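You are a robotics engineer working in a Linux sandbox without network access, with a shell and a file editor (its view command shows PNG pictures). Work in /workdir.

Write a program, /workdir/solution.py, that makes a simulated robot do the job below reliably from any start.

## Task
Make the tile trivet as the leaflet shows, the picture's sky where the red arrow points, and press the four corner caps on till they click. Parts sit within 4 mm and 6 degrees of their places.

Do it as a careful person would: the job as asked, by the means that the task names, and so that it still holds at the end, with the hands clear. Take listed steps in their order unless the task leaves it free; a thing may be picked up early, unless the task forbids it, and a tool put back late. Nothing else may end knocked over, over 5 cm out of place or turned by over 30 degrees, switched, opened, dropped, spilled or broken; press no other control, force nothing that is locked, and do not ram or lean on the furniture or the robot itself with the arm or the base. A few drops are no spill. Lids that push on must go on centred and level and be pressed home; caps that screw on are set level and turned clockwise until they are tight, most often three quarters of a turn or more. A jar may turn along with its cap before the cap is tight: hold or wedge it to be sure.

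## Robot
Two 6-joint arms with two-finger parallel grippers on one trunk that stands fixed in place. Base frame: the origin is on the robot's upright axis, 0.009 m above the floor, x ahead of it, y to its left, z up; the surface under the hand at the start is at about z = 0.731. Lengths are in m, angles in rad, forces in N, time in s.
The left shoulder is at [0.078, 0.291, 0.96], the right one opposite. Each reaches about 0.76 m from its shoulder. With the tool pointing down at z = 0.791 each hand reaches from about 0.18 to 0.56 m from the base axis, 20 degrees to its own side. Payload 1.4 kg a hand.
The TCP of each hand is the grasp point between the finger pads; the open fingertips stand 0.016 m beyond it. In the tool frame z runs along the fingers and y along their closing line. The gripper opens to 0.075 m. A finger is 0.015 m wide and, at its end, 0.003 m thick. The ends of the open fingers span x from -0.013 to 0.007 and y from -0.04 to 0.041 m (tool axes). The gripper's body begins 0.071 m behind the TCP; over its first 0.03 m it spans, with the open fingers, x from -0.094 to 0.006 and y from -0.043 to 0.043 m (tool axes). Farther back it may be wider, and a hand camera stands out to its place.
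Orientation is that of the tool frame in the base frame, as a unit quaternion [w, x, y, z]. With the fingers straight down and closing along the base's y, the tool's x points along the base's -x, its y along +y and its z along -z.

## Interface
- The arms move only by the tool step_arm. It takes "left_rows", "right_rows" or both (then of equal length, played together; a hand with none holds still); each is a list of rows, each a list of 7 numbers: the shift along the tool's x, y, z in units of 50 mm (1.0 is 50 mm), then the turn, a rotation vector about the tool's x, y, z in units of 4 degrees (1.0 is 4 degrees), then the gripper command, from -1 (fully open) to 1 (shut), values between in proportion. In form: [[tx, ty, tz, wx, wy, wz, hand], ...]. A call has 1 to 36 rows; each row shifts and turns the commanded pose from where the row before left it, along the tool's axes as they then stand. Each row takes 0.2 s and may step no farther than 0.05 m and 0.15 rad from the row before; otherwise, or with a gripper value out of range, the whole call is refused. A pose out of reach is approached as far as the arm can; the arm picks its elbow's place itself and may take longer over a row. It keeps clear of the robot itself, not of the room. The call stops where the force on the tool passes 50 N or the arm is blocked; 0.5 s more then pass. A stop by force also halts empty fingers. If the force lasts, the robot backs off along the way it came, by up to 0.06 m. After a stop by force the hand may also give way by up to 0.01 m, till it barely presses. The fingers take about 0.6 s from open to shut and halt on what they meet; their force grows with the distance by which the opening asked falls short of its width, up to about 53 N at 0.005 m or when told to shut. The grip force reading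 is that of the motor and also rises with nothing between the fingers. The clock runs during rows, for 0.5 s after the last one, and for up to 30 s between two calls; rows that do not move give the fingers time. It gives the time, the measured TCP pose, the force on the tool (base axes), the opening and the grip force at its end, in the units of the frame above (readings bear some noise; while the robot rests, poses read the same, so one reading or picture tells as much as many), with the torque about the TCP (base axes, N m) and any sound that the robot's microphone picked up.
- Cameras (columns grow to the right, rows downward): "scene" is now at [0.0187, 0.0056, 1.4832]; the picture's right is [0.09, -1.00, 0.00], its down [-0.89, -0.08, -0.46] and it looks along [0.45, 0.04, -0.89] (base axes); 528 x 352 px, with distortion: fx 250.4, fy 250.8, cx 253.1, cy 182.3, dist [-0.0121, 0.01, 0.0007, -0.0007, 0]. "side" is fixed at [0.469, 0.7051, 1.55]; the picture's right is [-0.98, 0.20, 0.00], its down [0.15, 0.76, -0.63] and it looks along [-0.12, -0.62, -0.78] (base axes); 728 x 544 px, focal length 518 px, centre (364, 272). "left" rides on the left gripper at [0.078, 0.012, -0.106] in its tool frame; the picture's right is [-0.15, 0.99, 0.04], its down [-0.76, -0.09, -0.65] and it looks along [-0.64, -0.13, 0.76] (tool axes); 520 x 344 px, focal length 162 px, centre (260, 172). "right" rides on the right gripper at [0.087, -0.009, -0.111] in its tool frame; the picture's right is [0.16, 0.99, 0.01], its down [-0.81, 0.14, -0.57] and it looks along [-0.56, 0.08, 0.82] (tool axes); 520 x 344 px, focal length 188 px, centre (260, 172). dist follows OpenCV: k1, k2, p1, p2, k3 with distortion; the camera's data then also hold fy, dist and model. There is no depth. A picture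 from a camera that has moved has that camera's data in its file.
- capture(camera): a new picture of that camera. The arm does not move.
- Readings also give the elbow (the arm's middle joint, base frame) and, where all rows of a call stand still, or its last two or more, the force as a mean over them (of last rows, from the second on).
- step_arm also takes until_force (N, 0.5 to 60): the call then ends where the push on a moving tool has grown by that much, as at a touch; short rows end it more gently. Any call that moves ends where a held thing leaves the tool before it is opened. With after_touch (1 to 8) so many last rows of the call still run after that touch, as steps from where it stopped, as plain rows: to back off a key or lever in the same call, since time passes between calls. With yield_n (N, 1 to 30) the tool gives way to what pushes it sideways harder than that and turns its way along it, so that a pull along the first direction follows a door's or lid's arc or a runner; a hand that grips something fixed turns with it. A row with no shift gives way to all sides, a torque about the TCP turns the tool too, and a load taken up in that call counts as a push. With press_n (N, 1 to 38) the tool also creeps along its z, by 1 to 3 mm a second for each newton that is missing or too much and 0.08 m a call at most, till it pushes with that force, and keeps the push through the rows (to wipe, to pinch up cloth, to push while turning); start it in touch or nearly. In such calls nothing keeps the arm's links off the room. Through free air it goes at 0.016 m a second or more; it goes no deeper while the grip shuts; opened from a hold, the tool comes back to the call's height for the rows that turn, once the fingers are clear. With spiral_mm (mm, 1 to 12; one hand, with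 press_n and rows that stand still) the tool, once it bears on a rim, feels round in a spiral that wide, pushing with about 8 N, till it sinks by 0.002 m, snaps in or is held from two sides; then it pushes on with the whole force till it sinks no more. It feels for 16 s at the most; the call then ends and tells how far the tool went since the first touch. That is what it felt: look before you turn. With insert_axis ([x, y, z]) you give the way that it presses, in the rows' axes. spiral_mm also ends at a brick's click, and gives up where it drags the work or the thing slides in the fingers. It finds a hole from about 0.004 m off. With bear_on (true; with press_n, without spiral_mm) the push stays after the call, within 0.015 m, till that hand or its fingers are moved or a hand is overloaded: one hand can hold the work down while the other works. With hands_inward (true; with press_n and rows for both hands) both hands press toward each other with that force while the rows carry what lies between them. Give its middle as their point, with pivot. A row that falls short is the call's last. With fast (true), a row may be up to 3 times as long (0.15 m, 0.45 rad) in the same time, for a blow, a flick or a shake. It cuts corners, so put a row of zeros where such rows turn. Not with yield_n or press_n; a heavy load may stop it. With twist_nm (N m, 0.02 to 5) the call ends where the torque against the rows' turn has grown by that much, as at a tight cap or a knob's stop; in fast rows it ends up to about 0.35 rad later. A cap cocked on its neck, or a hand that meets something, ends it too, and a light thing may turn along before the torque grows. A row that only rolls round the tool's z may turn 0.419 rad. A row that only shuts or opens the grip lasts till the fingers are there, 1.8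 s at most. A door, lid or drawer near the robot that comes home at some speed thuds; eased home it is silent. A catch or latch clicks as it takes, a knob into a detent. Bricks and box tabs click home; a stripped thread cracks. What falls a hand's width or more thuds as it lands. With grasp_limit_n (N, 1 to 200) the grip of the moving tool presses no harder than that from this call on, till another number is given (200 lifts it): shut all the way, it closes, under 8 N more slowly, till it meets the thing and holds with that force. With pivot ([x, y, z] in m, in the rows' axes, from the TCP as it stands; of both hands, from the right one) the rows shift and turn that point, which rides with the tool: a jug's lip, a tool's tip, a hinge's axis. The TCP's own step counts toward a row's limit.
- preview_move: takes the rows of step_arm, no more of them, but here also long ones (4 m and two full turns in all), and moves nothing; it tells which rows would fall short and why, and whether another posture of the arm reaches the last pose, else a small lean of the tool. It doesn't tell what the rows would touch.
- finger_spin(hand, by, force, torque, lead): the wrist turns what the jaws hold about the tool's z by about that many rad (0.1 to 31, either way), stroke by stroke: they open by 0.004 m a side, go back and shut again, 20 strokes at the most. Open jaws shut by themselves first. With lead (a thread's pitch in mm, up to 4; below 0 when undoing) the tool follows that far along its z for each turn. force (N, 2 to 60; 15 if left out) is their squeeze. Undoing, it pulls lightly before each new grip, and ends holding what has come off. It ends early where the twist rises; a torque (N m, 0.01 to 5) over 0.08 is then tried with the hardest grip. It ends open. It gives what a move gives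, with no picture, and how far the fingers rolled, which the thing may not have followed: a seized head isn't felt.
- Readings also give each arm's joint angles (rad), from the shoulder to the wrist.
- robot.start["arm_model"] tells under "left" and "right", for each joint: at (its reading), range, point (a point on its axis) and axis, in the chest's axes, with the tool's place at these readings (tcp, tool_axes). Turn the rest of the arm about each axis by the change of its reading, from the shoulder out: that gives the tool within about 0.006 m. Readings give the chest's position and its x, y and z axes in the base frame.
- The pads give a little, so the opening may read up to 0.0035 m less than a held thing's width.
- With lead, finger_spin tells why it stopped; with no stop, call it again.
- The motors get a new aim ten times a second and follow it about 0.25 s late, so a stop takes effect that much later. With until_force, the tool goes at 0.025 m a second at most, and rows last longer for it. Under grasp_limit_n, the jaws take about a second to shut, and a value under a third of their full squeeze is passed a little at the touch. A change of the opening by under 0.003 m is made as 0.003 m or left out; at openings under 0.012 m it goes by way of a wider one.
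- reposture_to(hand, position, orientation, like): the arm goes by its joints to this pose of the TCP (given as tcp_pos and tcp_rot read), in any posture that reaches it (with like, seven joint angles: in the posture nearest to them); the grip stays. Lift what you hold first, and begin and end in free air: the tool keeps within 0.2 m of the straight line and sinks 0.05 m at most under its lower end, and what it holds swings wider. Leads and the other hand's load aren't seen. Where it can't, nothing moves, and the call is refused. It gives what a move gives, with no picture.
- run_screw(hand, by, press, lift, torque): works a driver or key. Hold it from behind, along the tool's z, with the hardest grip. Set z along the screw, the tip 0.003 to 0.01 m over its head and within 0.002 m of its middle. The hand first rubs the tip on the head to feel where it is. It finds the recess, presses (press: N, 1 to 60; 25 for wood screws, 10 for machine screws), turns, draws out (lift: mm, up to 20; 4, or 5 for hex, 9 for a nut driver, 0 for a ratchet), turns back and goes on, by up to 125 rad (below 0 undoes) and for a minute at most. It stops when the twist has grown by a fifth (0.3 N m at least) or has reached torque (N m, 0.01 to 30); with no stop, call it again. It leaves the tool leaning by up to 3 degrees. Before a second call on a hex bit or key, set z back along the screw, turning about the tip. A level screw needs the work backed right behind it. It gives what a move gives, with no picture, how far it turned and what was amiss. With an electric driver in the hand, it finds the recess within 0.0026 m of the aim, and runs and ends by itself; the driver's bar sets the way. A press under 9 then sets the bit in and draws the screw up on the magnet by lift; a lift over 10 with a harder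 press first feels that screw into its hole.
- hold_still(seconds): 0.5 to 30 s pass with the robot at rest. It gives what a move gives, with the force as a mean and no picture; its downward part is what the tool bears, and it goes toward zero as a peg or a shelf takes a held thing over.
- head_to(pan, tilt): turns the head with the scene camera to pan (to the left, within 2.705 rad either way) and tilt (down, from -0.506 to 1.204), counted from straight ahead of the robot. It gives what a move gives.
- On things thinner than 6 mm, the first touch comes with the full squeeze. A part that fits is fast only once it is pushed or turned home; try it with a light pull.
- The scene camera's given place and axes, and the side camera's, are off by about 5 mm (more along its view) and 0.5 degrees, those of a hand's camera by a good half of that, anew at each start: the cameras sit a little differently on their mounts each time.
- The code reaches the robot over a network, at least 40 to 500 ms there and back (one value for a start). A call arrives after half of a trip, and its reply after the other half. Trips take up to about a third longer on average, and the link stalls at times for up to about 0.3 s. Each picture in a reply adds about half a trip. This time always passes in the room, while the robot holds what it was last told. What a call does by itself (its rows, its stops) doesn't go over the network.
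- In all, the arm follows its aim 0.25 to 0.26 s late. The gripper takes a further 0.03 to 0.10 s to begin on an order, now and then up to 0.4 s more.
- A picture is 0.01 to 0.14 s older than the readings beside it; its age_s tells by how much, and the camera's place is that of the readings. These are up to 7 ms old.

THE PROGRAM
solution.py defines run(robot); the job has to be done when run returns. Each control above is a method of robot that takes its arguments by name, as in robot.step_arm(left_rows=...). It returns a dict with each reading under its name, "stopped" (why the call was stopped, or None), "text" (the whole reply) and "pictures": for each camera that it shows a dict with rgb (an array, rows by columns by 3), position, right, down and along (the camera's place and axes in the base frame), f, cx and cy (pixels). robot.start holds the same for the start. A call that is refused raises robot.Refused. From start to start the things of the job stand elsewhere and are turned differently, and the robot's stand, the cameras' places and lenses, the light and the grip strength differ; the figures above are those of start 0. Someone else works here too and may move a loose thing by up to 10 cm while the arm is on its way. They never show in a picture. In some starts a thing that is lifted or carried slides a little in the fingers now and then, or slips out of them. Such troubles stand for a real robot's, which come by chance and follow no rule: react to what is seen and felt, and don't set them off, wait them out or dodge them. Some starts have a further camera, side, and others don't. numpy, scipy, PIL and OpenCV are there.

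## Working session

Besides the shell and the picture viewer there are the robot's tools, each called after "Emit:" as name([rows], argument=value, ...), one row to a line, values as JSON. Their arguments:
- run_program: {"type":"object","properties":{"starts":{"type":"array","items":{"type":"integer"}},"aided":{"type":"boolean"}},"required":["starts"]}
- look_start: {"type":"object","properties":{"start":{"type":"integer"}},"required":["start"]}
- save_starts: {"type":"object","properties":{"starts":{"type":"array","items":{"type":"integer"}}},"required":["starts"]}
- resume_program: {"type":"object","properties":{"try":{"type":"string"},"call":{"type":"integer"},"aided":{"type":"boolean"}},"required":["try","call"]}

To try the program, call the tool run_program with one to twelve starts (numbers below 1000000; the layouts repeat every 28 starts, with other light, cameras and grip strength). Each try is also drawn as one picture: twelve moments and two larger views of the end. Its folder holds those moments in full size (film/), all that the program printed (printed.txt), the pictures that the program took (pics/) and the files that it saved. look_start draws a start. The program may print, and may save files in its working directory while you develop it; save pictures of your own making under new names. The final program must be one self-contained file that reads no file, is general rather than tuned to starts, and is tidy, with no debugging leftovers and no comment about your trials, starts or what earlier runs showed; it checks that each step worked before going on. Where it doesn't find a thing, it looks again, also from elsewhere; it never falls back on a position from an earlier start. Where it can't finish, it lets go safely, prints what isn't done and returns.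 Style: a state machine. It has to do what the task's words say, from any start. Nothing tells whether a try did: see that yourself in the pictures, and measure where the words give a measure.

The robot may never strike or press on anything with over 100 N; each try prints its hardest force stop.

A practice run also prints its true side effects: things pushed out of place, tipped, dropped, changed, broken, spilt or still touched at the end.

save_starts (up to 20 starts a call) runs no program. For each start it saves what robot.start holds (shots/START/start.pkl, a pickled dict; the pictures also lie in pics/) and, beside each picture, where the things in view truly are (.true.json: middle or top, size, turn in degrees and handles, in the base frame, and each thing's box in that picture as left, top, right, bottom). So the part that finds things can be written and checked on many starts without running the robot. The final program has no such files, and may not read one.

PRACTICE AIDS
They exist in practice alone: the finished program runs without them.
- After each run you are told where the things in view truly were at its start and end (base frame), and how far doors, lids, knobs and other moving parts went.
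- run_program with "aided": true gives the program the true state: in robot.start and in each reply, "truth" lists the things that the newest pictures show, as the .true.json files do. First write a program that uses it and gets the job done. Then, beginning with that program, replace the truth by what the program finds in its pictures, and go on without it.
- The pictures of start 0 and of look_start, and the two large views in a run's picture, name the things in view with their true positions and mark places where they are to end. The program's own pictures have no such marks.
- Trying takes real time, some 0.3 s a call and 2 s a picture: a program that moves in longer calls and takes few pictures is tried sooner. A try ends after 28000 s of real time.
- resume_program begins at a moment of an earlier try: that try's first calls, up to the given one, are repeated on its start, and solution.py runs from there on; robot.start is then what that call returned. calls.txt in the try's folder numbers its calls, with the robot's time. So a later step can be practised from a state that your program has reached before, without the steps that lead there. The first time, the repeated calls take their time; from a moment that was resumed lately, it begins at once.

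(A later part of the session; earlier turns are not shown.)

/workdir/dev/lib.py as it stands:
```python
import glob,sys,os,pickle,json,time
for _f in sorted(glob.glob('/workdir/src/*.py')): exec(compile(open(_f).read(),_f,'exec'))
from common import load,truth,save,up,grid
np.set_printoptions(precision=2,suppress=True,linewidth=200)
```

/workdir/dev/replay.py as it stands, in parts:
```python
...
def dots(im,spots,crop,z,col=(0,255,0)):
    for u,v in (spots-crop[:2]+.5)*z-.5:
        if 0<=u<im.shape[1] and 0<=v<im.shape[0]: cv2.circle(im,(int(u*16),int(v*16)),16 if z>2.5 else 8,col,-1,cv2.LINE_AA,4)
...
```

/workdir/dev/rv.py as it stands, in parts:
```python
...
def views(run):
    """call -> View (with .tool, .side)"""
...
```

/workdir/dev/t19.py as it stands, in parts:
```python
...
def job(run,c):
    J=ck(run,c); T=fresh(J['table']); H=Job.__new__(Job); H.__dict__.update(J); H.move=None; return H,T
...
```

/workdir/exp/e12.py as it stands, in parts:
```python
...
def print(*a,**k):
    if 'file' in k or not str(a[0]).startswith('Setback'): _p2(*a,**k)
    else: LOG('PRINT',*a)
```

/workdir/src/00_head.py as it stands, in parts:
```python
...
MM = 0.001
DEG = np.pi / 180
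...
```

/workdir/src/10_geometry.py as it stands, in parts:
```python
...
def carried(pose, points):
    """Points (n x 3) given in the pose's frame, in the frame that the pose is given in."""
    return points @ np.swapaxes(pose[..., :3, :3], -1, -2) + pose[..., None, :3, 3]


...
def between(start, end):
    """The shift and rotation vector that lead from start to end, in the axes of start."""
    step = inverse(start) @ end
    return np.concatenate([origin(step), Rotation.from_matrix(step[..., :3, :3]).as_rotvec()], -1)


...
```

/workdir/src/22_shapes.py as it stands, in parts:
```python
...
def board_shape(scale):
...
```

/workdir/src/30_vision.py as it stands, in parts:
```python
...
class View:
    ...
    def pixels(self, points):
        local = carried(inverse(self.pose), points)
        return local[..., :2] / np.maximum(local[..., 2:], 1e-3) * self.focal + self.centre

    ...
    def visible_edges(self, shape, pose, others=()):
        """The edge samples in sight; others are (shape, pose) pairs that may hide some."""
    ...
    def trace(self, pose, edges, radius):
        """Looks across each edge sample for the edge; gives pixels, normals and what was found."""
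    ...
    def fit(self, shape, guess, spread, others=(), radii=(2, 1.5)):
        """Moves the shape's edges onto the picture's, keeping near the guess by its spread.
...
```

```bash
cd /workdir && cat src/60*.py; cat build.py; cat dev/t19.py; ls; cat sb lg
```

```text
# ---------------------------------------------------------------- planning

HOVER = 0.045
JAW_ROOM = 0.009
LAST_PUSH = 0.013
WRIST_RADIUS = 0.08
COMPASS = np.arange(0, 360, 15) * DEG
CARRY_TILTS = np.array([-30, -15, 0, 10, 20, 30, 38, 45]) * DEG
BUILD_TILTS = np.array([-10, 0, 5, 10, 15, 20, 25, 30]) * DEG
# Costs rank the ways to do a thing: about 0 is easy, 10 is risky.
DETOUR_COST, AWKWARD_SLOT, AWKWARD_GRASP, HOPELESS = 4.0, 3.0, 9.0, 100.0
Move = collections.namedtuple("Move", "cost arm part grasp goal")


def cheapest(moves):
    return min(moves, key=lambda move: move.cost)


def hand_points(opening):
    """Points on the gripper, its camera and that camera's line of sight, in the tool's frame."""
    finger = MM * np.array([[7, 0, 16], [-7, 0, 16], [7, 3, 16], [0, 3, 16], [-7, 3, 16], [-17, 3, 6],
                            [-32, 4, -9], [-55, 15, -32], [-72, 22, -51], [-90, 30, -71], [-94, 0, -71],
                            [7, 12, -9], [7, 30, -52]])
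    body = MM * np.array([[6, 46, -75], [0, 46, -105], [-94, 46, -105], [-80, 30, -170],
                          [-10, 35, -170], [85, 25, -92], [103, 25, -105], [45, 10, -125], [16, 2, -8]])
    half = np.r_[finger + [0, opening / 2, 0], body]
    return np.r_[half, half * [1, -1, 1]]


def opening_for(shape):
    return 2 * shape.size[1] + JAW_ROOM


def grasps_for(shape, building):
    """Tool poses in the part's frame, and what each costs.

    For building, tiles are held at their upper and lower edges, and rails so that the
    hand camera sees one of their holes.
    """
    sides, offsets = np.array([0, 180]), np.zeros(1)
    if shape.kind == "cap":
        sides = np.arange(0, 360, 20)
    elif shape.kind == "tile":
        sides, offsets = (sides, [0.004]) if building else (np.arange(0, 360, 90), [-0.008, 0.004, 0.016])
    else:
        offsets = [shape.size[0] - 0.076] if building else np.linspace(-0.7, 0.7, 7) * shape.size[0]
    side, offset, tilt = combinations(sides * DEG, offsets, BUILD_TILTS if building else CARRY_TILTS)
    corner = 7 * MM * np.sin(tilt)
    spots = spin(Z, side) @ shift(corner - offset, 0, 2 * MM + np.abs(corner))
    cost = (tilt / (0.25 if building else 0.5)) ** 2 + 2 * (offset / shape.size[0]) ** 2
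    return hand_at(spots, tilt), cost


def effort(table, relief, arm, poses, opening):
    """What it costs to have the hand at these poses: infinite out of reach, high among things."""
    cost = np.full(poses.shape[:-2], np.inf)
    able = arm.reaches(poses)
    able[able] = arm.reaches(raised(poses[able], HOVER))
    points = carried(poses[able], hand_points(opening))
    intrusion = np.maximum(relief[map_cells(points)] + table.height - points[..., 2], 0).max(-1, initial=0)
    elbow = arm.joints_for(poses[able])[:, 2]
    cost[able] = (np.minimum((intrusion / 0.0025) ** 2, 4000 * intrusion)
                  + 8 * np.maximum(0.85 - elbow, 0) + 3 * np.maximum(elbow - 2.5, 0))
    return cost


def mistrust(table, poses):
    """An added cost for hand poses like those that were tried in vain."""
    return sum(6 * (length((origin(poses) - origin(vain))[..., :2]) < 0.022)
               * (np.abs(poses[..., :3, 1] @ vain[:3, 1]) > 0.9) for vain in table.vain_tries)


def grasp_costs(table, arm, part, poses, building):
    """The cost of each grasp for the part lying at each of the poses."""
    grasps, cost = grasps_for(part.shape, building)
    hands = poses[:, None] @ grasps
    relief = table.relief(part)
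    if part.shape.kind == "cap":  # caps drag badly, so a tight grasp is the lesser evil
        relief = np.max([np.minimum(relief, 7 * MM), table.heights(part, CELL), table.fixtures], 0)
    return cost + mistrust(table, hands) + effort(table, relief, arm, hands, opening_for(part.shape))


def easiest_grasp(table, part, poses):
    return np.min([grasp_costs(table, arm, part, poses, False).min(1) for arm in table.arms], 0)


def hard_to_grasp(table, part):
    limit = AWKWARD_GRASP if table.on_table(part) else AWKWARD_SLOT
    return easiest_grasp(table, part, part.pose[None])[0] > limit


def pressing_cost(arm, poses):
    """A hard press puts the aim far beyond the hand, and even that has to keep off the robot."""
    cost, able = np.zeros(poses.shape[:-2]), arm.reaches(poses)
    joints = arm.joints_for(poses[able])
    joints += windup_for(arm.side, joints, 0.85 * HARDEST_PRESS)
    nearest = carried(forward(arm.side, joints), hand_points(0))[..., 0].min(-1)
    beyond = np.maximum(joints - JOINTS_HIGH, JOINTS_LOW - joints).max(-1)
    cost[able] = 400 * np.maximum(PLATFORM[1, 0] - nearest, 0) + 40 * np.maximum(beyond, 0)
    return cost


def entry(shape, slot):
    """Where a tile is set down: short of its slot or, as the last one of a row, below that row."""
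    width = 2 * shape.size[0]
    return slot @ (shift(-4 * MM, -width - 8 * MM) if slot[0, 3] > width else shift(4 * MM, -LAST_PUSH))


def slot_costs(table, arm, shape, slots, boards):
    """The cost of each grasp at each slot, for each pose of the board, which has to stay in sight."""
    grasps, boards = grasps_for(shape, True)[0], boards[:, None, None]
    hands = slots[:, None] @ grasps
    cost = effort(table, table.fixtures, arm, boards @ hands, opening_for(shape))
    if shape.kind == "tile":
        entering = boards @ entry(shape, slots[0]) @ grasps
        cost = np.maximum(cost, effort(table, table.fixtures, arm, entering, opening_for(shape)))
    elif shape.kind == "cap":
        cost += pressing_cost(arm, boards @ hands)
    return cost + 80 * np.maximum(length(origin(hands @ arm.mount)[..., :2]) - 0.16, 0)


def best_of(part, arm, cost, goals, grasps):
    goal, grasp = np.unravel_index(cost.argmin(), cost.shape)
    return Move(cost.min(), arm, part, grasps[grasp], goals[goal])


def best_build(table, part, slots):
    """The cheapest way to bring the part straight to its slot."""
    board = table.board.pose
    return cheapest(best_of(part, arm, grasp_costs(table, arm, part, part.pose[None], True)
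                            + slot_costs(table, arm, part.shape, slots, board[None])[0],
                            board @ slots, grasps_for(part.shape, True)[0]) for arm in table.arms)


def resting_places(table, part, reserved=False):
    """Free poses on the table for the part, and what each costs for being cramped."""
    others = [other for other in [table.board] + table.loose() if other is not part]
    room = depth_inside(table.top & ~(table.area(others, 0) | reserved) & (MAP_X > 0.2))
    turns = {"cap": [0, 90, 180, 270], "tile": np.arange(0, 360, 30), "rail": np.arange(0, 360, 15)}
    x, y, turn = combinations(np.arange(0.24, 0.58, 0.02), np.arange(-0.66, 0.6, 0.02), turns[part.shape.kind])
    poses = level(x, y, table.height, turn * DEG)
    clearance = room[map_cells(carried(poses, part.shape.underside))].min(1)
    free = np.flatnonzero(clearance >= min(0.012, clearance.max()))
    chosen = np.random.default_rng(0).permutation(free)[:1500]
    return poses[chosen], 100 * np.maximum(0.028 - clearance[chosen], 0)


def best_detour(table, part, slots, board, reserved=False, top=UP):
    """The cheapest move to a place on the table from which the part can be built in.

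    The top of a part that lies on its side is turned toward the robot.
    """
    places, cramped = resting_places(table, part, reserved)
    onward = np.min([(grasp_costs(table, arm, part, places, True)
                      + slot_costs(table, arm, part.shape, slots, board[None])[0].min(0)).min(1)
                     for arm in table.arms], 0)
    # Failing that, a place between the arms lets the other one take over.
    onward = np.minimum(onward, 10 + 30 * length(origin(places)[:, :2] - [0.33, 0]))
    later = (DETOUR_COST + cramped + onward + 2 * length(origin(places) - origin(part.pose))
             + 6 * (places @ inverse(part.pose))[:, 0, :3] @ top)
    grasps, counted_twice = grasps_for(part.shape, False)
    return cheapest(best_of(part, arm, grasp_costs(table, arm, part, part.pose[None], False) - counted_twice
                            + grasp_costs(table, arm, part, places, False) + later[:, None],
                            places, grasps) for arm in table.arms)


def low_views(table, part):
    """An arm and two of its poses that see a cap from low down and square to each other, if any do."""
    hands = hand_at(level(*origin(part.pose), COMPASS) @ shift(0.075, 0, 0.015), 50 * DEG)
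    wrists = origin(hands @ WRIST)[:, None] + np.array(circle(WRIST_RADIUS, 0))[:, :3]
    risk = 200 * table.walls[map_cells(wrists)].max(1) + mistrust(table, hands)
    costs = np.array([effort(table, table.relief(), arm, raised(hands, -8 * MM), 0) + risk for arm in table.arms])
    costs = costs[..., None] + costs[:, None] + 10 * np.cos(COMPASS[:, None] - COMPASS) ** 2
    which, *pair = np.unravel_index(costs.argmin(), costs.shape)
    return table.arms[which], hands[pair] if costs.min() < AWKWARD_GRASP else []


def best_turn(table, part, top):
    """The cheapest way to give a fallen cap a quarter turn that brings its top up."""
    grasps, cost = grasps_for(part.shape, False)
    leaning = -(part.pose @ grasps)[:, :3, 2]
    suits = (leaning[:, 2] < np.cos(40 * DEG)) & ((leaning @ top > 0.69) | (top[2] < -0.5))
    middle = shift(z=0.85 * part.shape.size[0])
    places, cramped = resting_places(table, part)
    moves = []
    for arm in table.arms:
        first = np.where(suits, grasp_costs(table, arm, part, part.pose[None], False)[0] - cost, np.inf)
        grasp = grasps[first.argmin()]
        axis = np.cross(UP, grasp[:3, 2])
        goals = places @ middle @ from_twist(np.r_[0, 0, 0, 85 * DEG * axis / length(axis)]) @ inverse(middle)
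        later = (effort(table, table.relief(part), arm, raised(goals @ grasp, 5 * MM), opening_for(part.shape))
                 + 3 * cramped + 10 * length(origin(places) - origin(part.pose)))
        moves.append(Move(first.min() + later.min(), arm, part, grasp, goals[later.argmin()]))
    return cheapest(moves)


def touches_for(part, outward):
    """Tool poses with a shut fingertip on the part's top, the way each leans, and what it costs.

    A cap is too small for that: the fingertip goes over it and hooks behind it.
    """
    size, hooked = part.shape.size, part.shape.kind == "cap"
    spots, twists = ([0], [-90, 90]) if hooked else ([-1, 0, 1], [-90, 0, 90])
    x, y, swing, lean, twist = combinations(spots, spots, outward + np.arange(0, 360, 20) * DEG,
                                            np.array([5, 25, 42, 50, 57]) * DEG, np.array(twists) * DEG)
    inner = np.clip(size - 0.01, 0, 0.06)
    spots = level(*carried(part.pose, np.c_[x * inner[0], y * inner[1], 0 * x + size[2]]).T, swing)
    if hooked:
        spots = spots @ shift(size[0] + 2 * MM + 6 * MM * np.tan(lean), 0, -7 * MM)
    heel = shift(7 * MM * np.cos(twist), -3 * MM * np.sin(twist))
    return hand_at(spots, lean) @ spin(Z, twist) @ heel, swing, (lean / 0.5) ** 2 + np.abs(x) + np.abs(y)


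def best_drag(table, part):
    """The best way to drag a part with a fingertip, to where it is easier to grasp."""
    bearing, way = np.meshgrid(heading(table.board.pose) + np.arange(0, 360, 18) * DEG,
                               np.arange(0.025, 0.11, 0.02), indexing="ij")
    moved = shift(way * np.cos(bearing), way * np.sin(bearing)) @ part.pose
    heights, cells = table.heights(part, 0.01), map_cells(carried(moved, part.shape.underside))
    climb = np.maximum(heights[cells] - heights[map_cells(carried(part.pose, part.shape.underside))], 0)
    floor = heights[map_cells(origin(moved))]
    crossing = (3000 * (climb + 0.02 * ~table.top[cells]).mean(2).cumsum(1) + 10 * way
                + 1000 * np.abs(heights[cells] - floor[..., None]).mean(2)
                + len(table.vain_tries) * np.random.default_rng(len(table.vain_tries)).random((len(way), 1)))
    moved, goals = moved.reshape(-1, 4, 4), flat(moved, table.height + floor).reshape(-1, 4, 4)
    later = np.minimum(easiest_grasp(table, part, goals), 20 + 60 * length(origin(goals)[:, :2] - [0.35, 0]))
    relief, moves = table.relief(part), []
    for arm in table.arms:
        away = origin(part.pose) - SHOULDERS[arm.side]
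        hands, swing, cost = touches_for(part, np.arctan2(away[1], away[0]))
        cost += effort(table, relief, arm, hands, 0) + mistrust(table, hands)
        best = cost.argsort()[:60]
        touches = inverse(part.pose) @ hands[best]
        cost = cost[best] + effort(table, relief, arm, moved[:, None] @ touches, 0)
        if part.shape.kind == "cap":
            cost += 40 * (1 + np.cos(bearing.reshape(-1, 1) - swing[best]))
        moves.append(best_of(part, arm, cost + (later + crossing.ravel())[:, None], goals, touches))
    return cheapest(moves)


def step_costs(table, steps, boards):
    """What each of the steps costs at best, for each pose of the board."""
    shapes = {part.name: part.shape for part in table.parts}
    return np.array([np.min([(slot_costs(table, arm, shapes[name], slots[:1], boards)[:, 0]
                              + grasps_for(shapes[name], True)[1]).min(1) for arm in table.arms], 0)
                     for name, slots in steps])


def awkwardness(table, steps, boards):
    work = step_costs(table, steps, boards).clip(0, 10)
    return 0.5 * work.sum(0) + 5 * np.maximum(work - AWKWARD_SLOT / 2, 0).sum(0)


def best_tow(table, steps):
    """The best way to pull the board by a peg into easier reach, and the area that it sweeps.

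    Its cost is negative if the tow is worth while.
    """
    board = table.board
    present = awkwardness(table, steps, board.pose[None])
    side, tilt = combinations(np.arange(0, 360, 30) * DEG, np.array([0, 20]) * DEG)
    bearing = np.arange(0, 360, 20) * DEG
    pull = 0.02 * np.c_[np.cos(bearing), np.sin(bearing), 0 * bearing]
    crowd = np.array([carried(part.pose, part.shape.underside) for part in table.loose()])
    tows = []
    for peg in [origin(slots[0]) for name, slots in steps if name == "cap"]:
        stages = [board.pose]
        for _ in range(7):  # the board swings into line behind the peg
            hitch = origin(stages[-1] @ shift(*peg))
            turn = np.cross(hitch - origin(stages[-1]), pull)[:, 2] / (2 * peg @ peg)
            stages.append(level(*(hitch + pull).T, heading(stages[-1]) + turn) @ shift(*-peg))
        stages = np.array(stages[1:])
        near = np.abs(carried(inverse(stages)[:, :, None], crowd)) < board.shape.size + [4 * MM, 4 * MM, 1]
        crossed = np.logical_or.accumulate(near.all(4).any(3)).sum(2).ravel()
        goals = stages.reshape(-1, 4, 4)
        overhang = (~table.top[map_cells(carried(goals, board.shape.underside))]).sum(1)
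        later = (awkwardness(table, steps, goals) - present + DETOUR_COST + 2.5 * crossed
                 + 3 * overhang + 15 * length(origin(goals) - origin(board.pose)))
        grasps = hand_at(shift(*peg) @ spin(Z, side) @ shift(3 * MM * tilt, 0, 1.5 * MM + 7 * MM * tilt), tilt)
        for arm in table.arms:
            cost = effort(table, table.fixtures, arm, np.r_[[board.pose], goals][:, None] @ grasps, 0.02)
            cost = cost[0] + cost[1:] + 4 * tilt + later[:, None]
            far, direction = np.unravel_index(cost.min(1).argmin(), stages.shape[:2])
            tows.append((best_of(board, arm, cost, goals, grasps), stages[:far + 1, direction]))
    tow, stages = min(tows, key=lambda option: option[0].cost)
    return tow, table.area([board], 4 * MM, stages @ inverse(board.pose))


def leaflet(unit):
    """The steps in their order: the part's name and the poses on the board that it may take."""
    def slots(x, y, z, turns):
        return level(x * unit, y * unit, z * unit, np.array(turns) * DEG)

    side, top = PEGS[1]
    packed = TILE_WIDTH * np.array([0.5, 1.5, 2.5])  # the tiles get pushed against the rails
    xs, ys = np.r_[packed - FIELD[0], FIELD[0] - packed[0]], FIELD[1] - packed
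    return ([("short rail", slots(x, 0, 0, [90, 270])) for x in (-side, side)]
            + [("long rail", slots(0, top, 0, [0, 180]))]
            + [(f"tile {column + 1} of row {row + 1}", slots(x, y, 0, [0]))
               for row, y in enumerate(ys) for column, x in enumerate(xs)]
            + [("long rail", slots(0, -top, 0, [0, 180]))]
            + [("cap", slots(*peg, RAIL_HEIGHT, np.arange(0, 360, 20))) for peg in PEGS])
import glob,sys
parts=[open(f).read().strip('\n') for f in sorted(glob.glob('/workdir/src/*.py'))]
for n in sys.argv[1:]:
    parts.append("RESUME=('%s',%s)"%tuple(n.split(':')) if ':' in n else open(f'/workdir/exp/{n}.py').read())
open('/workdir/solution.py','w').write('\n\n\n'.join(parts)+'\n')
compile(open('/workdir/solution.py').read(),'solution.py','exec')
from t7 import *
def job(run,c):
    J=ck(run,c); T=fresh(J['table']); H=Job.__new__(Job); H.__dict__.update(J); H.move=None; return H,T
def tell(H):
    s=H.plan(); m=H.move; print('  plan',s.__name__,m.part.name,round(m.cost,1),m.arm.side,np.round(origin(m.part.pose)/MM),np.round(origin(m.goal)/MM),'tilt',round(np.arcsin(m.grasp[2,0])/DEG))
def where(p,T): return p.name,None if p.pose is None else (np.round((origin(p.pose)-UP*T.height)/MM),np.round(p.pose[2,:2]/DEG),round(float(p.score),2))
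if __name__=='__main__':
  for c,v,sh,b in pickle.load(open('s15.pkl','rb')):
    if v.side!='scene': p,s=v.brass_on(sh,b); print(c,np.round(carried(inverse(b),p[None])/MM),round(s,2))
  V=views('028_start6'); H,T=job('028_start6',1402)
  for c in 1380,1391,1402,1405,1421,2148: p,s=V[c].brass_on(T.board.shape,T.board.pose); print(c,np.round(carried(inverse(T.board.pose),p[None])/MM),round(s,2))
  V=views('028_start4'); H,T=job('028_start4',820); T.review(V[840],False); T.discover([V[840]],GOOD_LIKENESS)
  print([where(p,T) for p in T.parts[5:7]]); tell(H)
  for c in 876,878,892: H.locate(V[c],T.parts[5],.025,1.1); print(where(T.parts[5],T))
  tell(H)
  V=views('028_start7'); H,T=job('028_start7',1313); tell(H); cap=T.loose()[0]
  T.review(V[1329],False); T.discover([V[1329]],GOOD_LIKENESS); print(where(cap,T))
  T.discover([V[c] for c in (1335,1333,1331,1340,1345,1348,1351,1356,1359,1362)],FAIR_LIKENESS); print(where(cap,T)); tell(H)
  H.locate(V[1376],cap,.025,1.1); print(where(cap,T)); tell(H)
build.py
cs
dev
exp
lg
pics
runs
sb
shots
sm
solution.py
src
start0
v
#!/bin/bash
# sb RUNPREFIX : setbacks per try
for d in runs/$1*; do r=$(basename $d); echo -n "== $r snaps $(grep -c 'heard: snap' $d/log.txt): "; ./lg $r 0 99999 PRINT | sed -E 's/PRINT (Setback: )?//; s/tile ([1-4]) of row ([1-3])/t\1r\2/g; s/the //g; s/ is not where it was seen/ notthere/; s/stopped in row.*held thing left.*/SLIP/; s/something is in hand.s way/blocked/; s/hand does not get over/notover/' | cut -c1-60 | tr '\n' ';'; echo; done
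#!/bin/bash
# lg RUN from to [grep]
awk -v a=${2:-0} -v b=${3:-99999} '$1>=a && $1<=b' /workdir/runs/$1/log.txt | sed 's/  */ /g; s/\[ /[/g; s/ \]/]/g; s/-0\.\([] ]\)/0\1/g; s/\.\([] ]\)/\1/g' | grep -E "${4:-.}" | cut -c1-200
```

```bash
cd /workdir && cat dev/t7.py | head -60; cat exp/rec.py; ./lg 032_start63 0 330 'PRINT|STATE|state' | head -20; ls runs/032_start63 | head
```

```text
from rv import *
import sys
def fresh(T):
    N=Table(T.arms,T.unit/MM,T.board.pose); T.board.shape=N.board.shape
    for p,q in zip(T.parts,N.parts):
        p.shape=q.shape; p.__dict__.setdefault('sighting',p.pose)
        if p.slot is not None: T.board.shape=T.board.shape.joined(p.shape,p.slot)
    for k,v in N.__dict__.items(): T.__dict__.setdefault(k,v)
    T.find_fixtures(); return T
if __name__=='__main__':
  for run,calls,name in ('023_start13',(715,717,725,727,739,741,759,699,701),'tile 4 of row 2'),('018_start13',(577,579,596,598),'tile 1 of row 2'):
    V=views(run)
    for c in calls:
        J=ck(run,c); T=fresh(J['table']); p=[p for p in T.parts if p.name==name][0]; v=V[c]
        H=Job.__new__(Job); H.__dict__.update(J); H.ungauged=[]; t=time.time(); n=len(T.rests(p))
        try: H.locate(v,p,0.025)
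        except Setback as e: print(c,e); continue
        q=p.pose; print(c,n,np.round((origin(q)-UP*T.height)/MM),np.round(q[2,:2]/DEG),'%.1fs'%(time.time()-t),end=' ')
        if run[:3]=='023':
            s=H.plan(); m=H.move; print(s.__name__,round(m.cost,1),np.round(easiest_grasp(T,p,q[None]),1),np.round(origin(inverse(T.board.pose)@q)/MM),np.round(origin(inverse(T.board.pose)@m.goal)/MM),end='')
        print()
# ---- development wrapper: trace, record, checkpoints
import pickle as _pk, os as _os, time as _tm, sys as _sys
np.set_printoptions(precision=1,suppress=True,linewidth=250)
_U=np.repeat([MM,DEG],3)
class _Rec:
    def __init__(s,robot,n=0):
        s.r=robot; s.start=robot.start; s.Refused=robot.Refused; s.n=n; s.t=0; s.last={}
        s.f=open('rec.pkl','wb'); s.keep('start',{},robot.start)
    def keep(s,name,k,r):
        q={a:b for a,b in r.items() if a not in('pictures',)}
        q['pictures']={c:{a:b for a,b in p.items() if a!='rgb'} for c,p in (r.get('pictures') or {}).items()}
        if name=='capture':
            for c,p in r['pictures'].items(): q['pictures'][c]['png']=cv2.imencode('.png',np.asarray(p['rgb']))[1]
        _pk.dump((s.n,name,k,q),s.f); s.f.flush()
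    def __getattr__(s,name):
        def f(**k):
            s.n+=1; r=getattr(s.r,name)(**k); s.t=r.get('time_s',s.t); s.keep(name,k,r)
            if name!='capture': s.last=r
            ex=[l for l in r.get('text','').split('\n') if any(w in l for w in('sound','click','thud','heard'))]
            if r.get('stopped') or ex: LOG('  !!',r.get('stopped'),ex)
            return r
        return f
_G={'log':None,'rob':None,'depth':0,'draw':None}
def LOG(*a):
    print(_G['rob'].n,' '*_G['depth'],*[round(float(x),2) if isinstance(x,(float,np.floating)) else x for x in a],file=_G['log'],flush=True)
def _wrap(cls,name,pre=None,post=None):
    if not hasattr(cls,name): return
    f=getattr(cls,name)
    def g(s,*a,**k):
        if pre: pre(s,*a,**k)
        _G['depth']+=1
        try: r=f(s,*a,**k)
        finally: _G['depth']-=1
        if post: post(r,s,*a,**k)
        return r
    g.__name__=name; setattr(cls,name,g)
def _fitlog(r,v,sh,g,*a,**k):
    LOG('fit',sh.kind,between(g,r[0])/_U,r[1])
    e=sh.edges_from(origin(inverse(r[0])@v.pose)); P=carried(r[0],e[:,:3])
    with open('fits.pkl','ab') as f: _pk.dump((_G['rob'].n,sh.kind,v.pixels(P).astype(np.float32),v.shows(P),v.pose,g,r[0],sh.unit,sh.size),f)
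_wrap(View,'fit',post=_fitlog)
_wrap(View,'search',post=lambda r,v,sh,g,*a:v.pose[2,3]<1.3 and a[-1]!=3*MM and LOG('search',sh.kind,(between(g,r[0])/_U)[[0,1,5]],r[1]))
def _looklog(v,a):
    with open('looks.pkl','ab') as f: _pk.dump((_G['rob'].n,a.side,v.pose,a.pose,a.width),f)
_wrap(Arm,'look',post=_looklog)
def _n0(s,*a,**k): s._p=s.pose
_wrap(Arm,'nudge',_n0,lambda r,s,v,*a,**k:LOG('nudge',v/MM,k or '','->',(origin(s.pose)-origin(s._p))/MM,between(s._p,s.pose)[3:]/DEG,np.array(r[s.side+'_contact_force'])))
_wrap(Arm,'go',_n0,lambda r,s,g,*a,**k:LOG('go',(origin(g)-origin(s._p))/MM,'left',(origin(g)-origin(s.pose))/MM,between(s.pose,g)[3:]/DEG))
_wrap(Arm,'grip',_n0,lambda r,s,o,**k:LOG('grip',o/MM,s.width/MM,(origin(s.pose)-origin(s._p))/MM))
_wrap(Handler,'travel',lambda s,a,g,*r,**k:LOG('travel',a.side,origin(g)/MM,a.joints_for(g)))
for _n in 'pick put_down let_go touch_down align fit_rail lay_tile push_tile press_cap fingers_to tow drag thread peck true_up view_board'.split():
    _wrap(Job,_n,lambda s,*a,_n=_n,**k:LOG(_n))
_wrap(Job,'offset',post=lambda r,*a:LOG('offset',r.ravel()/MM))
_wrap(Job,'misplacement',post=lambda r,s,v,b,p,sl:LOG('MISPL',p.name,r[0]/[MM,MM,DEG],r[1]))
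_wrap(Arm,'press',_n0,lambda r,s,f:LOG('press',f,(origin(s.pose)-origin(s._p))/MM,between(s._p,s.pose)[3:]/DEG,np.array(_G['rob'].last[s.side+'_contact_force']),s.width/MM,s.clicked))
_wrap(Job,'probe',post=lambda r,s,a:LOG('GAP',s.arm.side,r/MM))
_wrap(Job,'cap_top',post=lambda r,s,p:LOG('TOP',r,origin(p.pose)/MM))
def _cov(r,v,b):
    f=r.reshape(4,-1).max(0); LOG('COVER up %.2f inv %.2f side %.2f %d'%(f[0],f[1],f[2:].max(),15*f[2:].argmax()))
    with open('cover.pkl','ab') as fl: _pk.dump((_G['rob'].n,v.pose,b.mean((0,1))),fl)
_wrap(View,'coverage',post=_cov)
_wrap(Arm,'stir',_n0,lambda r,s,f:LOG('stir',f/MM,(origin(s.pose)-origin(s._p))/MM))
def _d0(T,*a): T._m=T.missing()
def _d1(r,T,v,least):
    m=T._m; del T._m
    if m: LOG('FOUND',len(v),least,'; '.join(p.name.replace('tile ','t').replace(' of row ','r')+(' none' if p.pose is None else ' %d,%d,%d %d %.2f'%(*(origin(p.pose)-UP*T.height)/MM,heading(p.pose)/DEG,p.score)) for p in m))
_wrap(Table,'discover',_d0,_d1)
_cal=calibrate
def calibrate(si,b):
    r=_cal(si,b); LOG('CAL',origin(r[0])/MM,r[1],[len(v) for v in si.values()])
    for a in si: LOG('CAL',a.side,a.errors/ERROR_SPREAD)
    return r
def _state(name):
    def pre(s):
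        LOG('STATE',name,s.steps[0][0] if s.steps else '','t=%d real=%d'%(_G['rob'].t,_tm.time()-_G['t0']))
        if name in('build','move_over','draw_in','move_board'): c=s.move; LOG('STATE  move',c.cost,c.arm.side,c.part.name,origin(c.part.pose)[:2]/MM,round(heading(c.part.pose)/DEG),'->',origin(c.goal)[:2]/MM,round(heading(c.goal)/DEG),'tilt',np.arcsin(c.grasp[2,0])/DEG)
        if name=='plan':
            _os.makedirs('ck',exist_ok=True)
            with open('ck/%d.pkl'%_G['rob'].n,'wb') as f: _P(f).dump({k:v for k,v in s.__dict__.items() if k not in('move',)})
    return pre
class _P(_pk.Pickler):
    def persistent_id(s,o):
        if o is _G['rob']: return 'robot'
        if isinstance(o,type) and globals().get(o.__name__) is o: return o.__name__
class _L(_pk.Unpickler):
    def persistent_load(s,i): return _G['rob'] if i=='robot' else globals()[i]
for _n in 'measure_up survey plan move_over build recover inspect move_board draw_in right_cap feel_board look_around finish give_up'.split(): _wrap(Job,_n,_state(_n))
_print=print
def print(*a,**k):
    if 'file' not in k and _G['log']: LOG('PRINT',*a)
    _print(*a,**k)
RESUME=None
def run(robot):
    _G['log']=open('log.txt','w'); _G['t0']=_tm.time(); _G['rob']=rob=_Rec(robot,RESUME[1] if RESUME else 0)
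    job=Job(rob); _G['job']=job
    if RESUME:
        job.__dict__.update(_L(open('/workdir/runs/%s/ck/%d.pkl'%RESUME,'rb')).load())
        T=job.table; N=Table(T.arms,T.unit/MM,T.board.pose); T.board.shape=N.board.shape
        for p,q in zip(T.parts,N.parts):
            p.shape=q.shape
            for k,v in q.__dict__.items(): p.__dict__.setdefault(k,v)
            if p.slot is not None: T.board.shape=T.board.shape.joined(p.shape,p.slot)
        for k,v in N.__dict__.items(): T.__dict__.setdefault(k,v)
        if 'after_resume' in globals(): return after_resume(job)
    job.run(job.plan if RESUME else job.measure_up)
0 STATE measure_up short rail t=0 real=0
87 PRINT Setback: too few good views of the board
87 STATE recover short rail t=131 real=139
87 STATE measure_up short rail t=131 real=139
175 PRINT Setback: too few good views of the board
175 STATE recover short rail t=278 real=322
175 STATE measure_up short rail t=278 real=322
270 PRINT Setback: too few good views of the board
270 STATE recover short rail t=427 real=473
270 STATE measure_up short rail t=427 real=473
calls.txt
ck
film
film.png
fits.pkl
log.txt
looks.pkl
pics
printed.txt
rec.pkl
```

```bash
cd /workdir && ./lg 032_start63 0 380 'fit board|CAL|PRINT' | awk '{ if ($2=="fit") printf "%s ", $NF; else print "\n" $0 }' | grep -v '^$' | grep -v 'CAL left\|CAL right' | cut -c1-260; cat dev/rv.py; cat dev/t26.py
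```

```text
0.87 0.88 0.86 0.84 0.88 0.31 0.3 0.75 0.5 0.85 0.79 0.86 0.71 0.66 0.84 1.0 1.0 0.96 0.82 0.95 0.99 1.0 0.96 0.93 0.94 0.8 
87 CAL [443.9 -36.6 762] 0.99 [5, 12]
0.86 0.84 0.88 0.71 0.79 0.75 0.5 0.85 0.78 0.86 0.71 0.66 0.84 1.0 1.0 0.96 0.82 0.95 0.99 1.0 0.96 0.93 0.94 0.8 
87 CAL [443.9 -36.6 762] 0.99 [5, 12]
0.86 0.84 0.88 0.71 0.79 0.75 0.5 0.85 0.79 0.86 0.71 0.66 0.84 1.0 1.0 0.96 0.82 0.94 0.99 1.0 0.96 0.93 0.94 0.8 
87 PRINT Setback: too few good views of the board
0.88 0.87 0.46 0.48 0.73 0.71 0.63 0.65 0.86 0.52 0.72 0.78 0.62 0.63 0.83 1.0 0.83 0.91 0.81 0.83 0.92 0.89 0.95 0.99 0.97 0.94 1.0 0.95 
175 CAL [446.4 -37.9 756.9] 0.99 [2, 13]
0.41 0.48 0.73 0.71 0.63 0.65 0.86 0.53 0.72 0.79 0.62 0.63 0.83 1.0 0.83 0.91 0.81 0.83 0.92 0.89 0.95 0.99 0.97 0.94 1.0 0.95 
175 PRINT Setback: too few good views of the board
0.89 0.89 0.61 0.85 0.59 0.8 0.63 0.75 0.54 0.87 0.74 0.49 0.9 0.97 0.61 0.58 1.0 0.82 1.0 0.8 0.95 0.84 0.99 0.95 0.99 0.85 0.97 0.93 1.0 0.95 
270 CAL [444.2 -35.2 760.4] 0.99 [5, 13]
0.61 0.85 0.59 0.8 0.63 0.75 0.54 0.87 0.74 0.49 0.9 0.97 0.62 0.58 1.0 0.82 1.0 0.8 0.95 0.84 0.99 0.95 0.99 0.84 0.97 0.93 1.0 0.95 
270 CAL [444.1 -34.9 762] 0.99 [4, 13]
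0.61 0.85 0.59 0.8 0.63 0.75 0.54 0.87 0.74 0.49 0.9 0.97 0.62 0.58 1.0 0.82 1.0 0.8 0.95 0.84 0.99 0.95 0.99 0.84 0.97 0.93 1.0 0.95 
270 PRINT Setback: too few good views of the board
0.87 0.87 0.88 0.88 0.8 0.84 0.75 0.58 0.82 0.65 0.43 0.99 0.87 0.68 0.89 0.76 0.94 0.84 0.86 1.0 0.89 0.8 0.95 0.92 0.88 1.0 0.98 0.85 0.97 0.93 1.0 0.95 
371 CAL [444.6 -36.5 758.8] 0.99 [9, 15]
0.88 0.88 0.8 0.84 0.75 0.58 0.82 0.65 0.43 0.99 0.87 0.68 0.89 0.76 0.93 0.84 0.86 1.0 0.89 0.8 0.95 0.93 0.88 1.0 0.98 0.85 0.97 0.93 1.0 0.94 
371 CAL [444.6 -36.5 758.8] 0.99 [9, 15]
0.88 0.88 0.8 0.84 0.74 0.58 0.83 0.65 0.43 0.99 0.86 0.68 0.89 0.76 0.93 0.84 0.86 1.0 0.89 0.8 0.95 0.93 0.88 1.0 0.98 0.85 0.97 0.93 1.0 0.94 
371 CAL [444.6 -36.5 758.8] 0.99 [9, 15]
0.87 0.86 0.99 
from lib import *
from replay import records,pic,stream,dots
class _L(pickle.Unpickler):
    def persistent_load(s,i): return None if i=='robot' else globals()[i]
def ck(run,n=None):
    fs=sorted(glob.glob(f'/workdir/runs/{run}/ck/*.pkl'),key=lambda f:int(os.path.basename(f)[:-4]))
    if n: fs=[f for f in fs if int(os.path.basename(f)[:-4])<=n][-1:] or fs
    return _L(open(fs[0],'rb')).load()
class Cam:
    def capture(s,camera): return {'pictures':{camera:s.p}}
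def views(run):
    """call -> View (with .tool, .side)"""
    J=ck(run); arms={a.side:a for a in J['arms']}; out={}; cam=Cam()
    for n,name,k,r in records(run):
        if name=='step_arm':
            for s,a in arms.items():
                if s+'_rows' in k: a.note(r)
        if name=='capture':
            c,cam.p=pic(r)
            if c in arms: a=arms[c]; a.robot=cam; v=a.look(); v.tool=a.pose; v.width=a.width
            else: v=View(cam.p,camera_pose(cam.p)@J['scene_error'])
            v.side=c; v.truth=r.get('truth'); out[n]=v
    return out
def rect(v,plane,x0,x1,y0,y1,unit,k=8,tick=5):
    im=v.from_above(plane,np.arange(x0,x1,1/k)*unit,-np.arange(-y1,-y0,1/k)*unit)[0].clip(0,255).astype(np.uint8)
    for x in range(-(-x0//tick)*tick,x1,tick):
        for y in range(-(-y0//tick)*tick,y1,tick): cv2.circle(im,((x-x0)*k,(y1-y)*k),2 if x%10==0 and y%10==0 else 1,(0,255,0),-1)
        if x%10==0: cv2.putText(im,str(x),((x-x0)*k-12,12),0,.4,(255,255,0))
    return im
def over(v,items,crop=(0,0,520,344),z=2):
    im=up(v.rgb.astype(np.uint8)[crop[1]:crop[3],crop[0]:crop[2]],z)
    for i,(sh,p) in enumerate(items):
        P=carried(p,sh.edges_from(origin(inverse(p)@v.pose))[:,:3]); dots(im,v.pixels(P)[v.shows(P)],np.array(crop),z,[(0,255,0),(0,200,255),(255,0,255)][i%3])
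    return im
from t19 import *
run=sys.argv[1]; cs=list(map(int,sys.argv[2:]))
V=views(run); fits=stream(run,'fits.pkl'); ims=[]
for c in cs:
    im=V[c].rgb.astype(np.uint8)[:260,60:460]; im=up(im,2)
    for kind,col in ('board',(0,255,0)),('tile',(255,0,255)),('rail',(255,0,255)),('cap',(255,0,255)):
        for f in [f for f in fits if f[0]==c and f[1]==kind][-1:]: dots(im,f[2][f[3]],np.array([60,0,0,0]),2,col)
    cv2.putText(im,str(c),(4,16),0,.55,(255,255,0),2); ims.append(im)
cv2.imwrite('/workdir/v/a.png',np.hstack(ims)[...,::-1])
```

```bash
cd /workdir && for r in runs/031_* runs/032_*; do b=$(basename $r); echo -n "$b: "; ./lg $b 0 100 'CAL \[' | sed 's/.*\] \([0-9.]* \[\)/\1/' | tr '\n' ' '; echo; done
```

```text
031_start45: 0.98 [11, 11] 0.97 [12, 11] 0.97 [12, 11] 
031_start47: 1.01 [8, 11] 1.01 [12, 12] 1.01 [12, 12] 
031_start48: 1.0 [12, 10] 1.0 [12, 12] 1.0 [12, 12] 
031_start49: 1.0 [11, 12] 1.0 [12, 12] 1.0 [11, 12] 
031_start52: 1.0 [12, 11] 1.0 [12, 12] 1.0 [12, 12] 
031_start54: 0.98 [11, 12] 0.98 [12, 12] 0.98 [12, 12] 
031_start68: 0.99 [11, 12] 0.99 [12, 12] 0.99 [12, 12] 
031_start81: 0.99 [12, 10] 0.99 [12, 12] 0.99 [12, 12] 
032_start56: 1.01 [12, 12] 1.01 [12, 12] 1.01 [12, 12] 
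032_start58: 0.99 [11, 12] 0.99 [12, 12] 0.99 [12, 12] 
032_start59: 1.0 [12, 12] 1.0 [12, 12] 1.0 [12, 12] 
032_start60: 0.99 [12, 12] 0.99 [12, 12] 0.99 [12, 12] 
032_start61: 1.0 [12, 12] 1.0 [12, 12] 1.0 [12, 12] 
032_start62: 1.0 [8, 12] 1.0 [12, 12] 1.0 [12, 12] 
032_start63: 0.99 [5, 12] 0.99 [5, 12] 
032_start64: 0.98 [12, 12] 0.98 [12, 12] 0.98 [12, 12] 
032_start65: 1.0 [12, 12] 1.0 [12, 12] 1.0 [12, 12] 
032_start66: 1.0 [11, 12] 1.0 [12, 12] 1.0 [12, 12] 
032_start67: 
032_start80: 1.01 [12, 12] 1.01 [12, 12] 1.01 [12, 12] 
```

```bash
cd /workdir && ./lg 032_start67 0 200 'CAL \[|PRINT' ; cd dev; cat > t27.py <<'E'
from t19 import *
run=sys.argv[1]; a,b=int(sys.argv[2]),int(sys.argv[3])
V=views(run); H,T=job(run,None); ims=[]
sh=board_shape(T.unit/MM)
for c,v in V.items():
    if a<=c<=b and v.side=='left':
        p,s=v.fit(sh,T.board.pose,np.repeat([0.02,0.1],3),radii=(10,6,4,2,2))
        e=v.visible_edges(sh,p); spots,normals,found=v.trace(p,e,2)
        px=v.pixels(carried(p,e[:,:3])); miss=((spots-px)*normals).sum(1)
        print(c,round(s,2),'found',round(found.mean(),2),np.round(between(T.board.pose,p)/np.repeat([MM,DEG],3),1))
        im=up(v.rgb.astype(np.uint8)[:260,60:460],2)
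        dots(im,px[~found],np.array([60,0,0,0]),2,(255,0,0)); dots(im,px[found&(abs(miss)>=.7)],np.array([60,0,0,0]),2,(0,0,255))
        cv2.putText(im,'%d %.2f'%(c,s),(4,16),0,.55,(255,255,0),2); ims.append((s,im))
ims=[i for s,i in sorted(ims,key=lambda x:x[0])]
cv2.imwrite('/workdir/v/a.png',np.vstack([np.hstack(ims[:2]),np.hstack([ims[2],ims[-1]])])[...,::-1])
E
python t27.py 032_start63 271 371
```

```text
87 PRINT Setback: the board was moved
175 CAL [488.8 -90.5 747] 1.0 [13, 13]
175 CAL [488.8 -90.6 747] 1.0 [13, 13]
175 CAL [488.8 -90.6 747] 1.0 [13, 13]Traceback (most recent call last):
  File "/workdir/dev/t27.py", line 8, in <module>
    e=v.visible_edges(sh,p); spots,normals,found=v.trace(p,e,2)
                                                 ~~~~~~~^^^^^^^
  File "/workdir/src/30_vision.py", line 177, in trace
    profile = np.sqrt(self.colours(spots[:, None] + offsets[:, None] * normals[:, None]) + 25)
                      ~~~~~~~~~~~~^^^^^^^^^^^^^^^^^^^^^^^^^^^^^^^^^^^^^^^^^^^^^^^^^^^^^^
  File "/workdir/src/30_vision.py", line 72, in colours
    return cv2.remap(self.rgb, spots.astype(np.float32), None, cv2.INTER_LINEAR,
           ~~~~~~~~~^^^^^^^^^^^^^^^^^^^^^^^^^^^^^^^^^^^^^^^^^^^^^^^^^^^^^^^^^^^^
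                     borderMode=cv2.BORDER_REPLICATE)
                     ^^^^^^^^^^^^^^^^^^^^^^^^^^^^^^^^
cv2.error: OpenCV(4.12.0) /io/opencv/modules/imgproc/src/imgwarp.cpp:1703: error: (-215:Assertion failed) !_map1.empty() in function 'remap'
```

View /workdir/v/a.png

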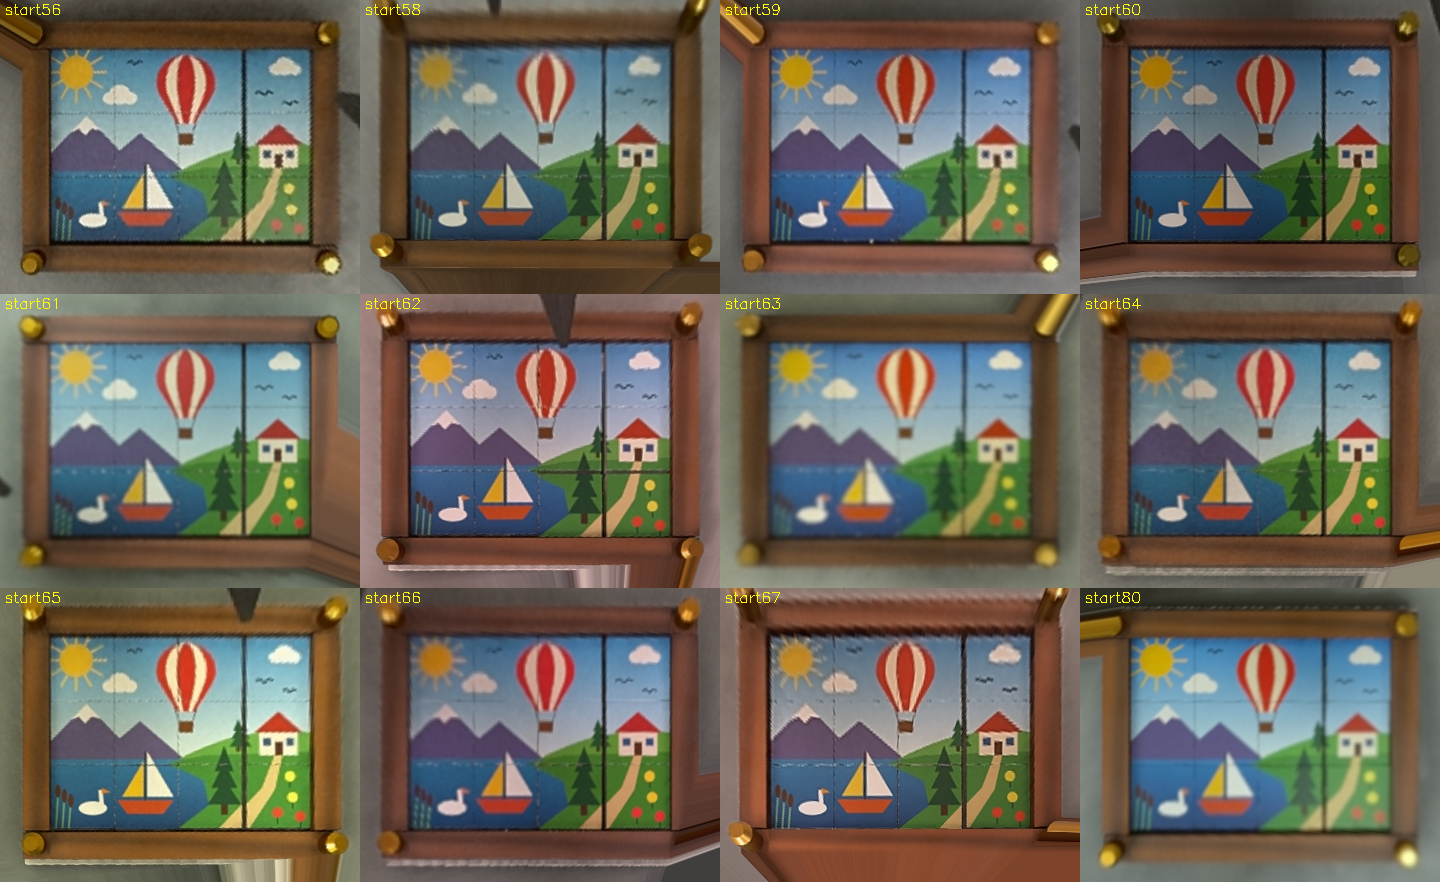

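```bash
cd /workdir/dev; sed -i 's/        e=v.visible_edges(sh,p); spots/        if not s: continue\n        e=v.visible_edges(sh,p); spots/' t27.py; python t27.py 032_start63 271 371
```

```text
277 0.88 found 0.92 [-1.7 -4.5  0.3 -0.5  0.  -0.1]
280 0.88 found 0.99 [-1.8 -2.4  0.4  0.1 -0.  -0.1]
283 0.8 found 0.84 [-2.  -3.  -0.5  0.   0.1 -0. ]
286 0.84 found 0.95 [-2.2 -3.1  0.5  0.  -0.  -0.1]
289 0.75 found 0.87 [-1.5 -2.1 -2.7  0.2 -0.2 -0. ]
292 0.58 found 0.76 [-2.5 -3.4  2.4  0.3  0.4 -0.1]
295 0.82 found 0.99 [-2.4 -1.9 -0.3  0.   0.   0.1]
298 0.66 found 0.84 [-1.3 -3.7 -0.2  0.  -0.3 -0.2]
301 0.43 found 0.56 [-2.5 -3.2  0.8  0.2 -0.3 -0.1]
304 0.99 found 0.99 [-1.8 -2.8 -1.2 -0.  -0.  -0. ]
307 0.87 found 0.97 [-2.5 -3.4  0.9 -0.4  0.  -0.3]
310 0.68 found 0.84 [-2.4 -2.1 -0.4  0.3 -0.  -0.2]
313 0.89 found 1.0 [-1.8 -1.7 -0.5  0.2  0.1 -0.1]
316 0.77 found 0.84 [-1.7 -3.3  0.1  0.4 -0.1 -0. ]
319 0.93 found 0.99 [-2.  -2.6  0.   0.1 -0.1  0. ]
```

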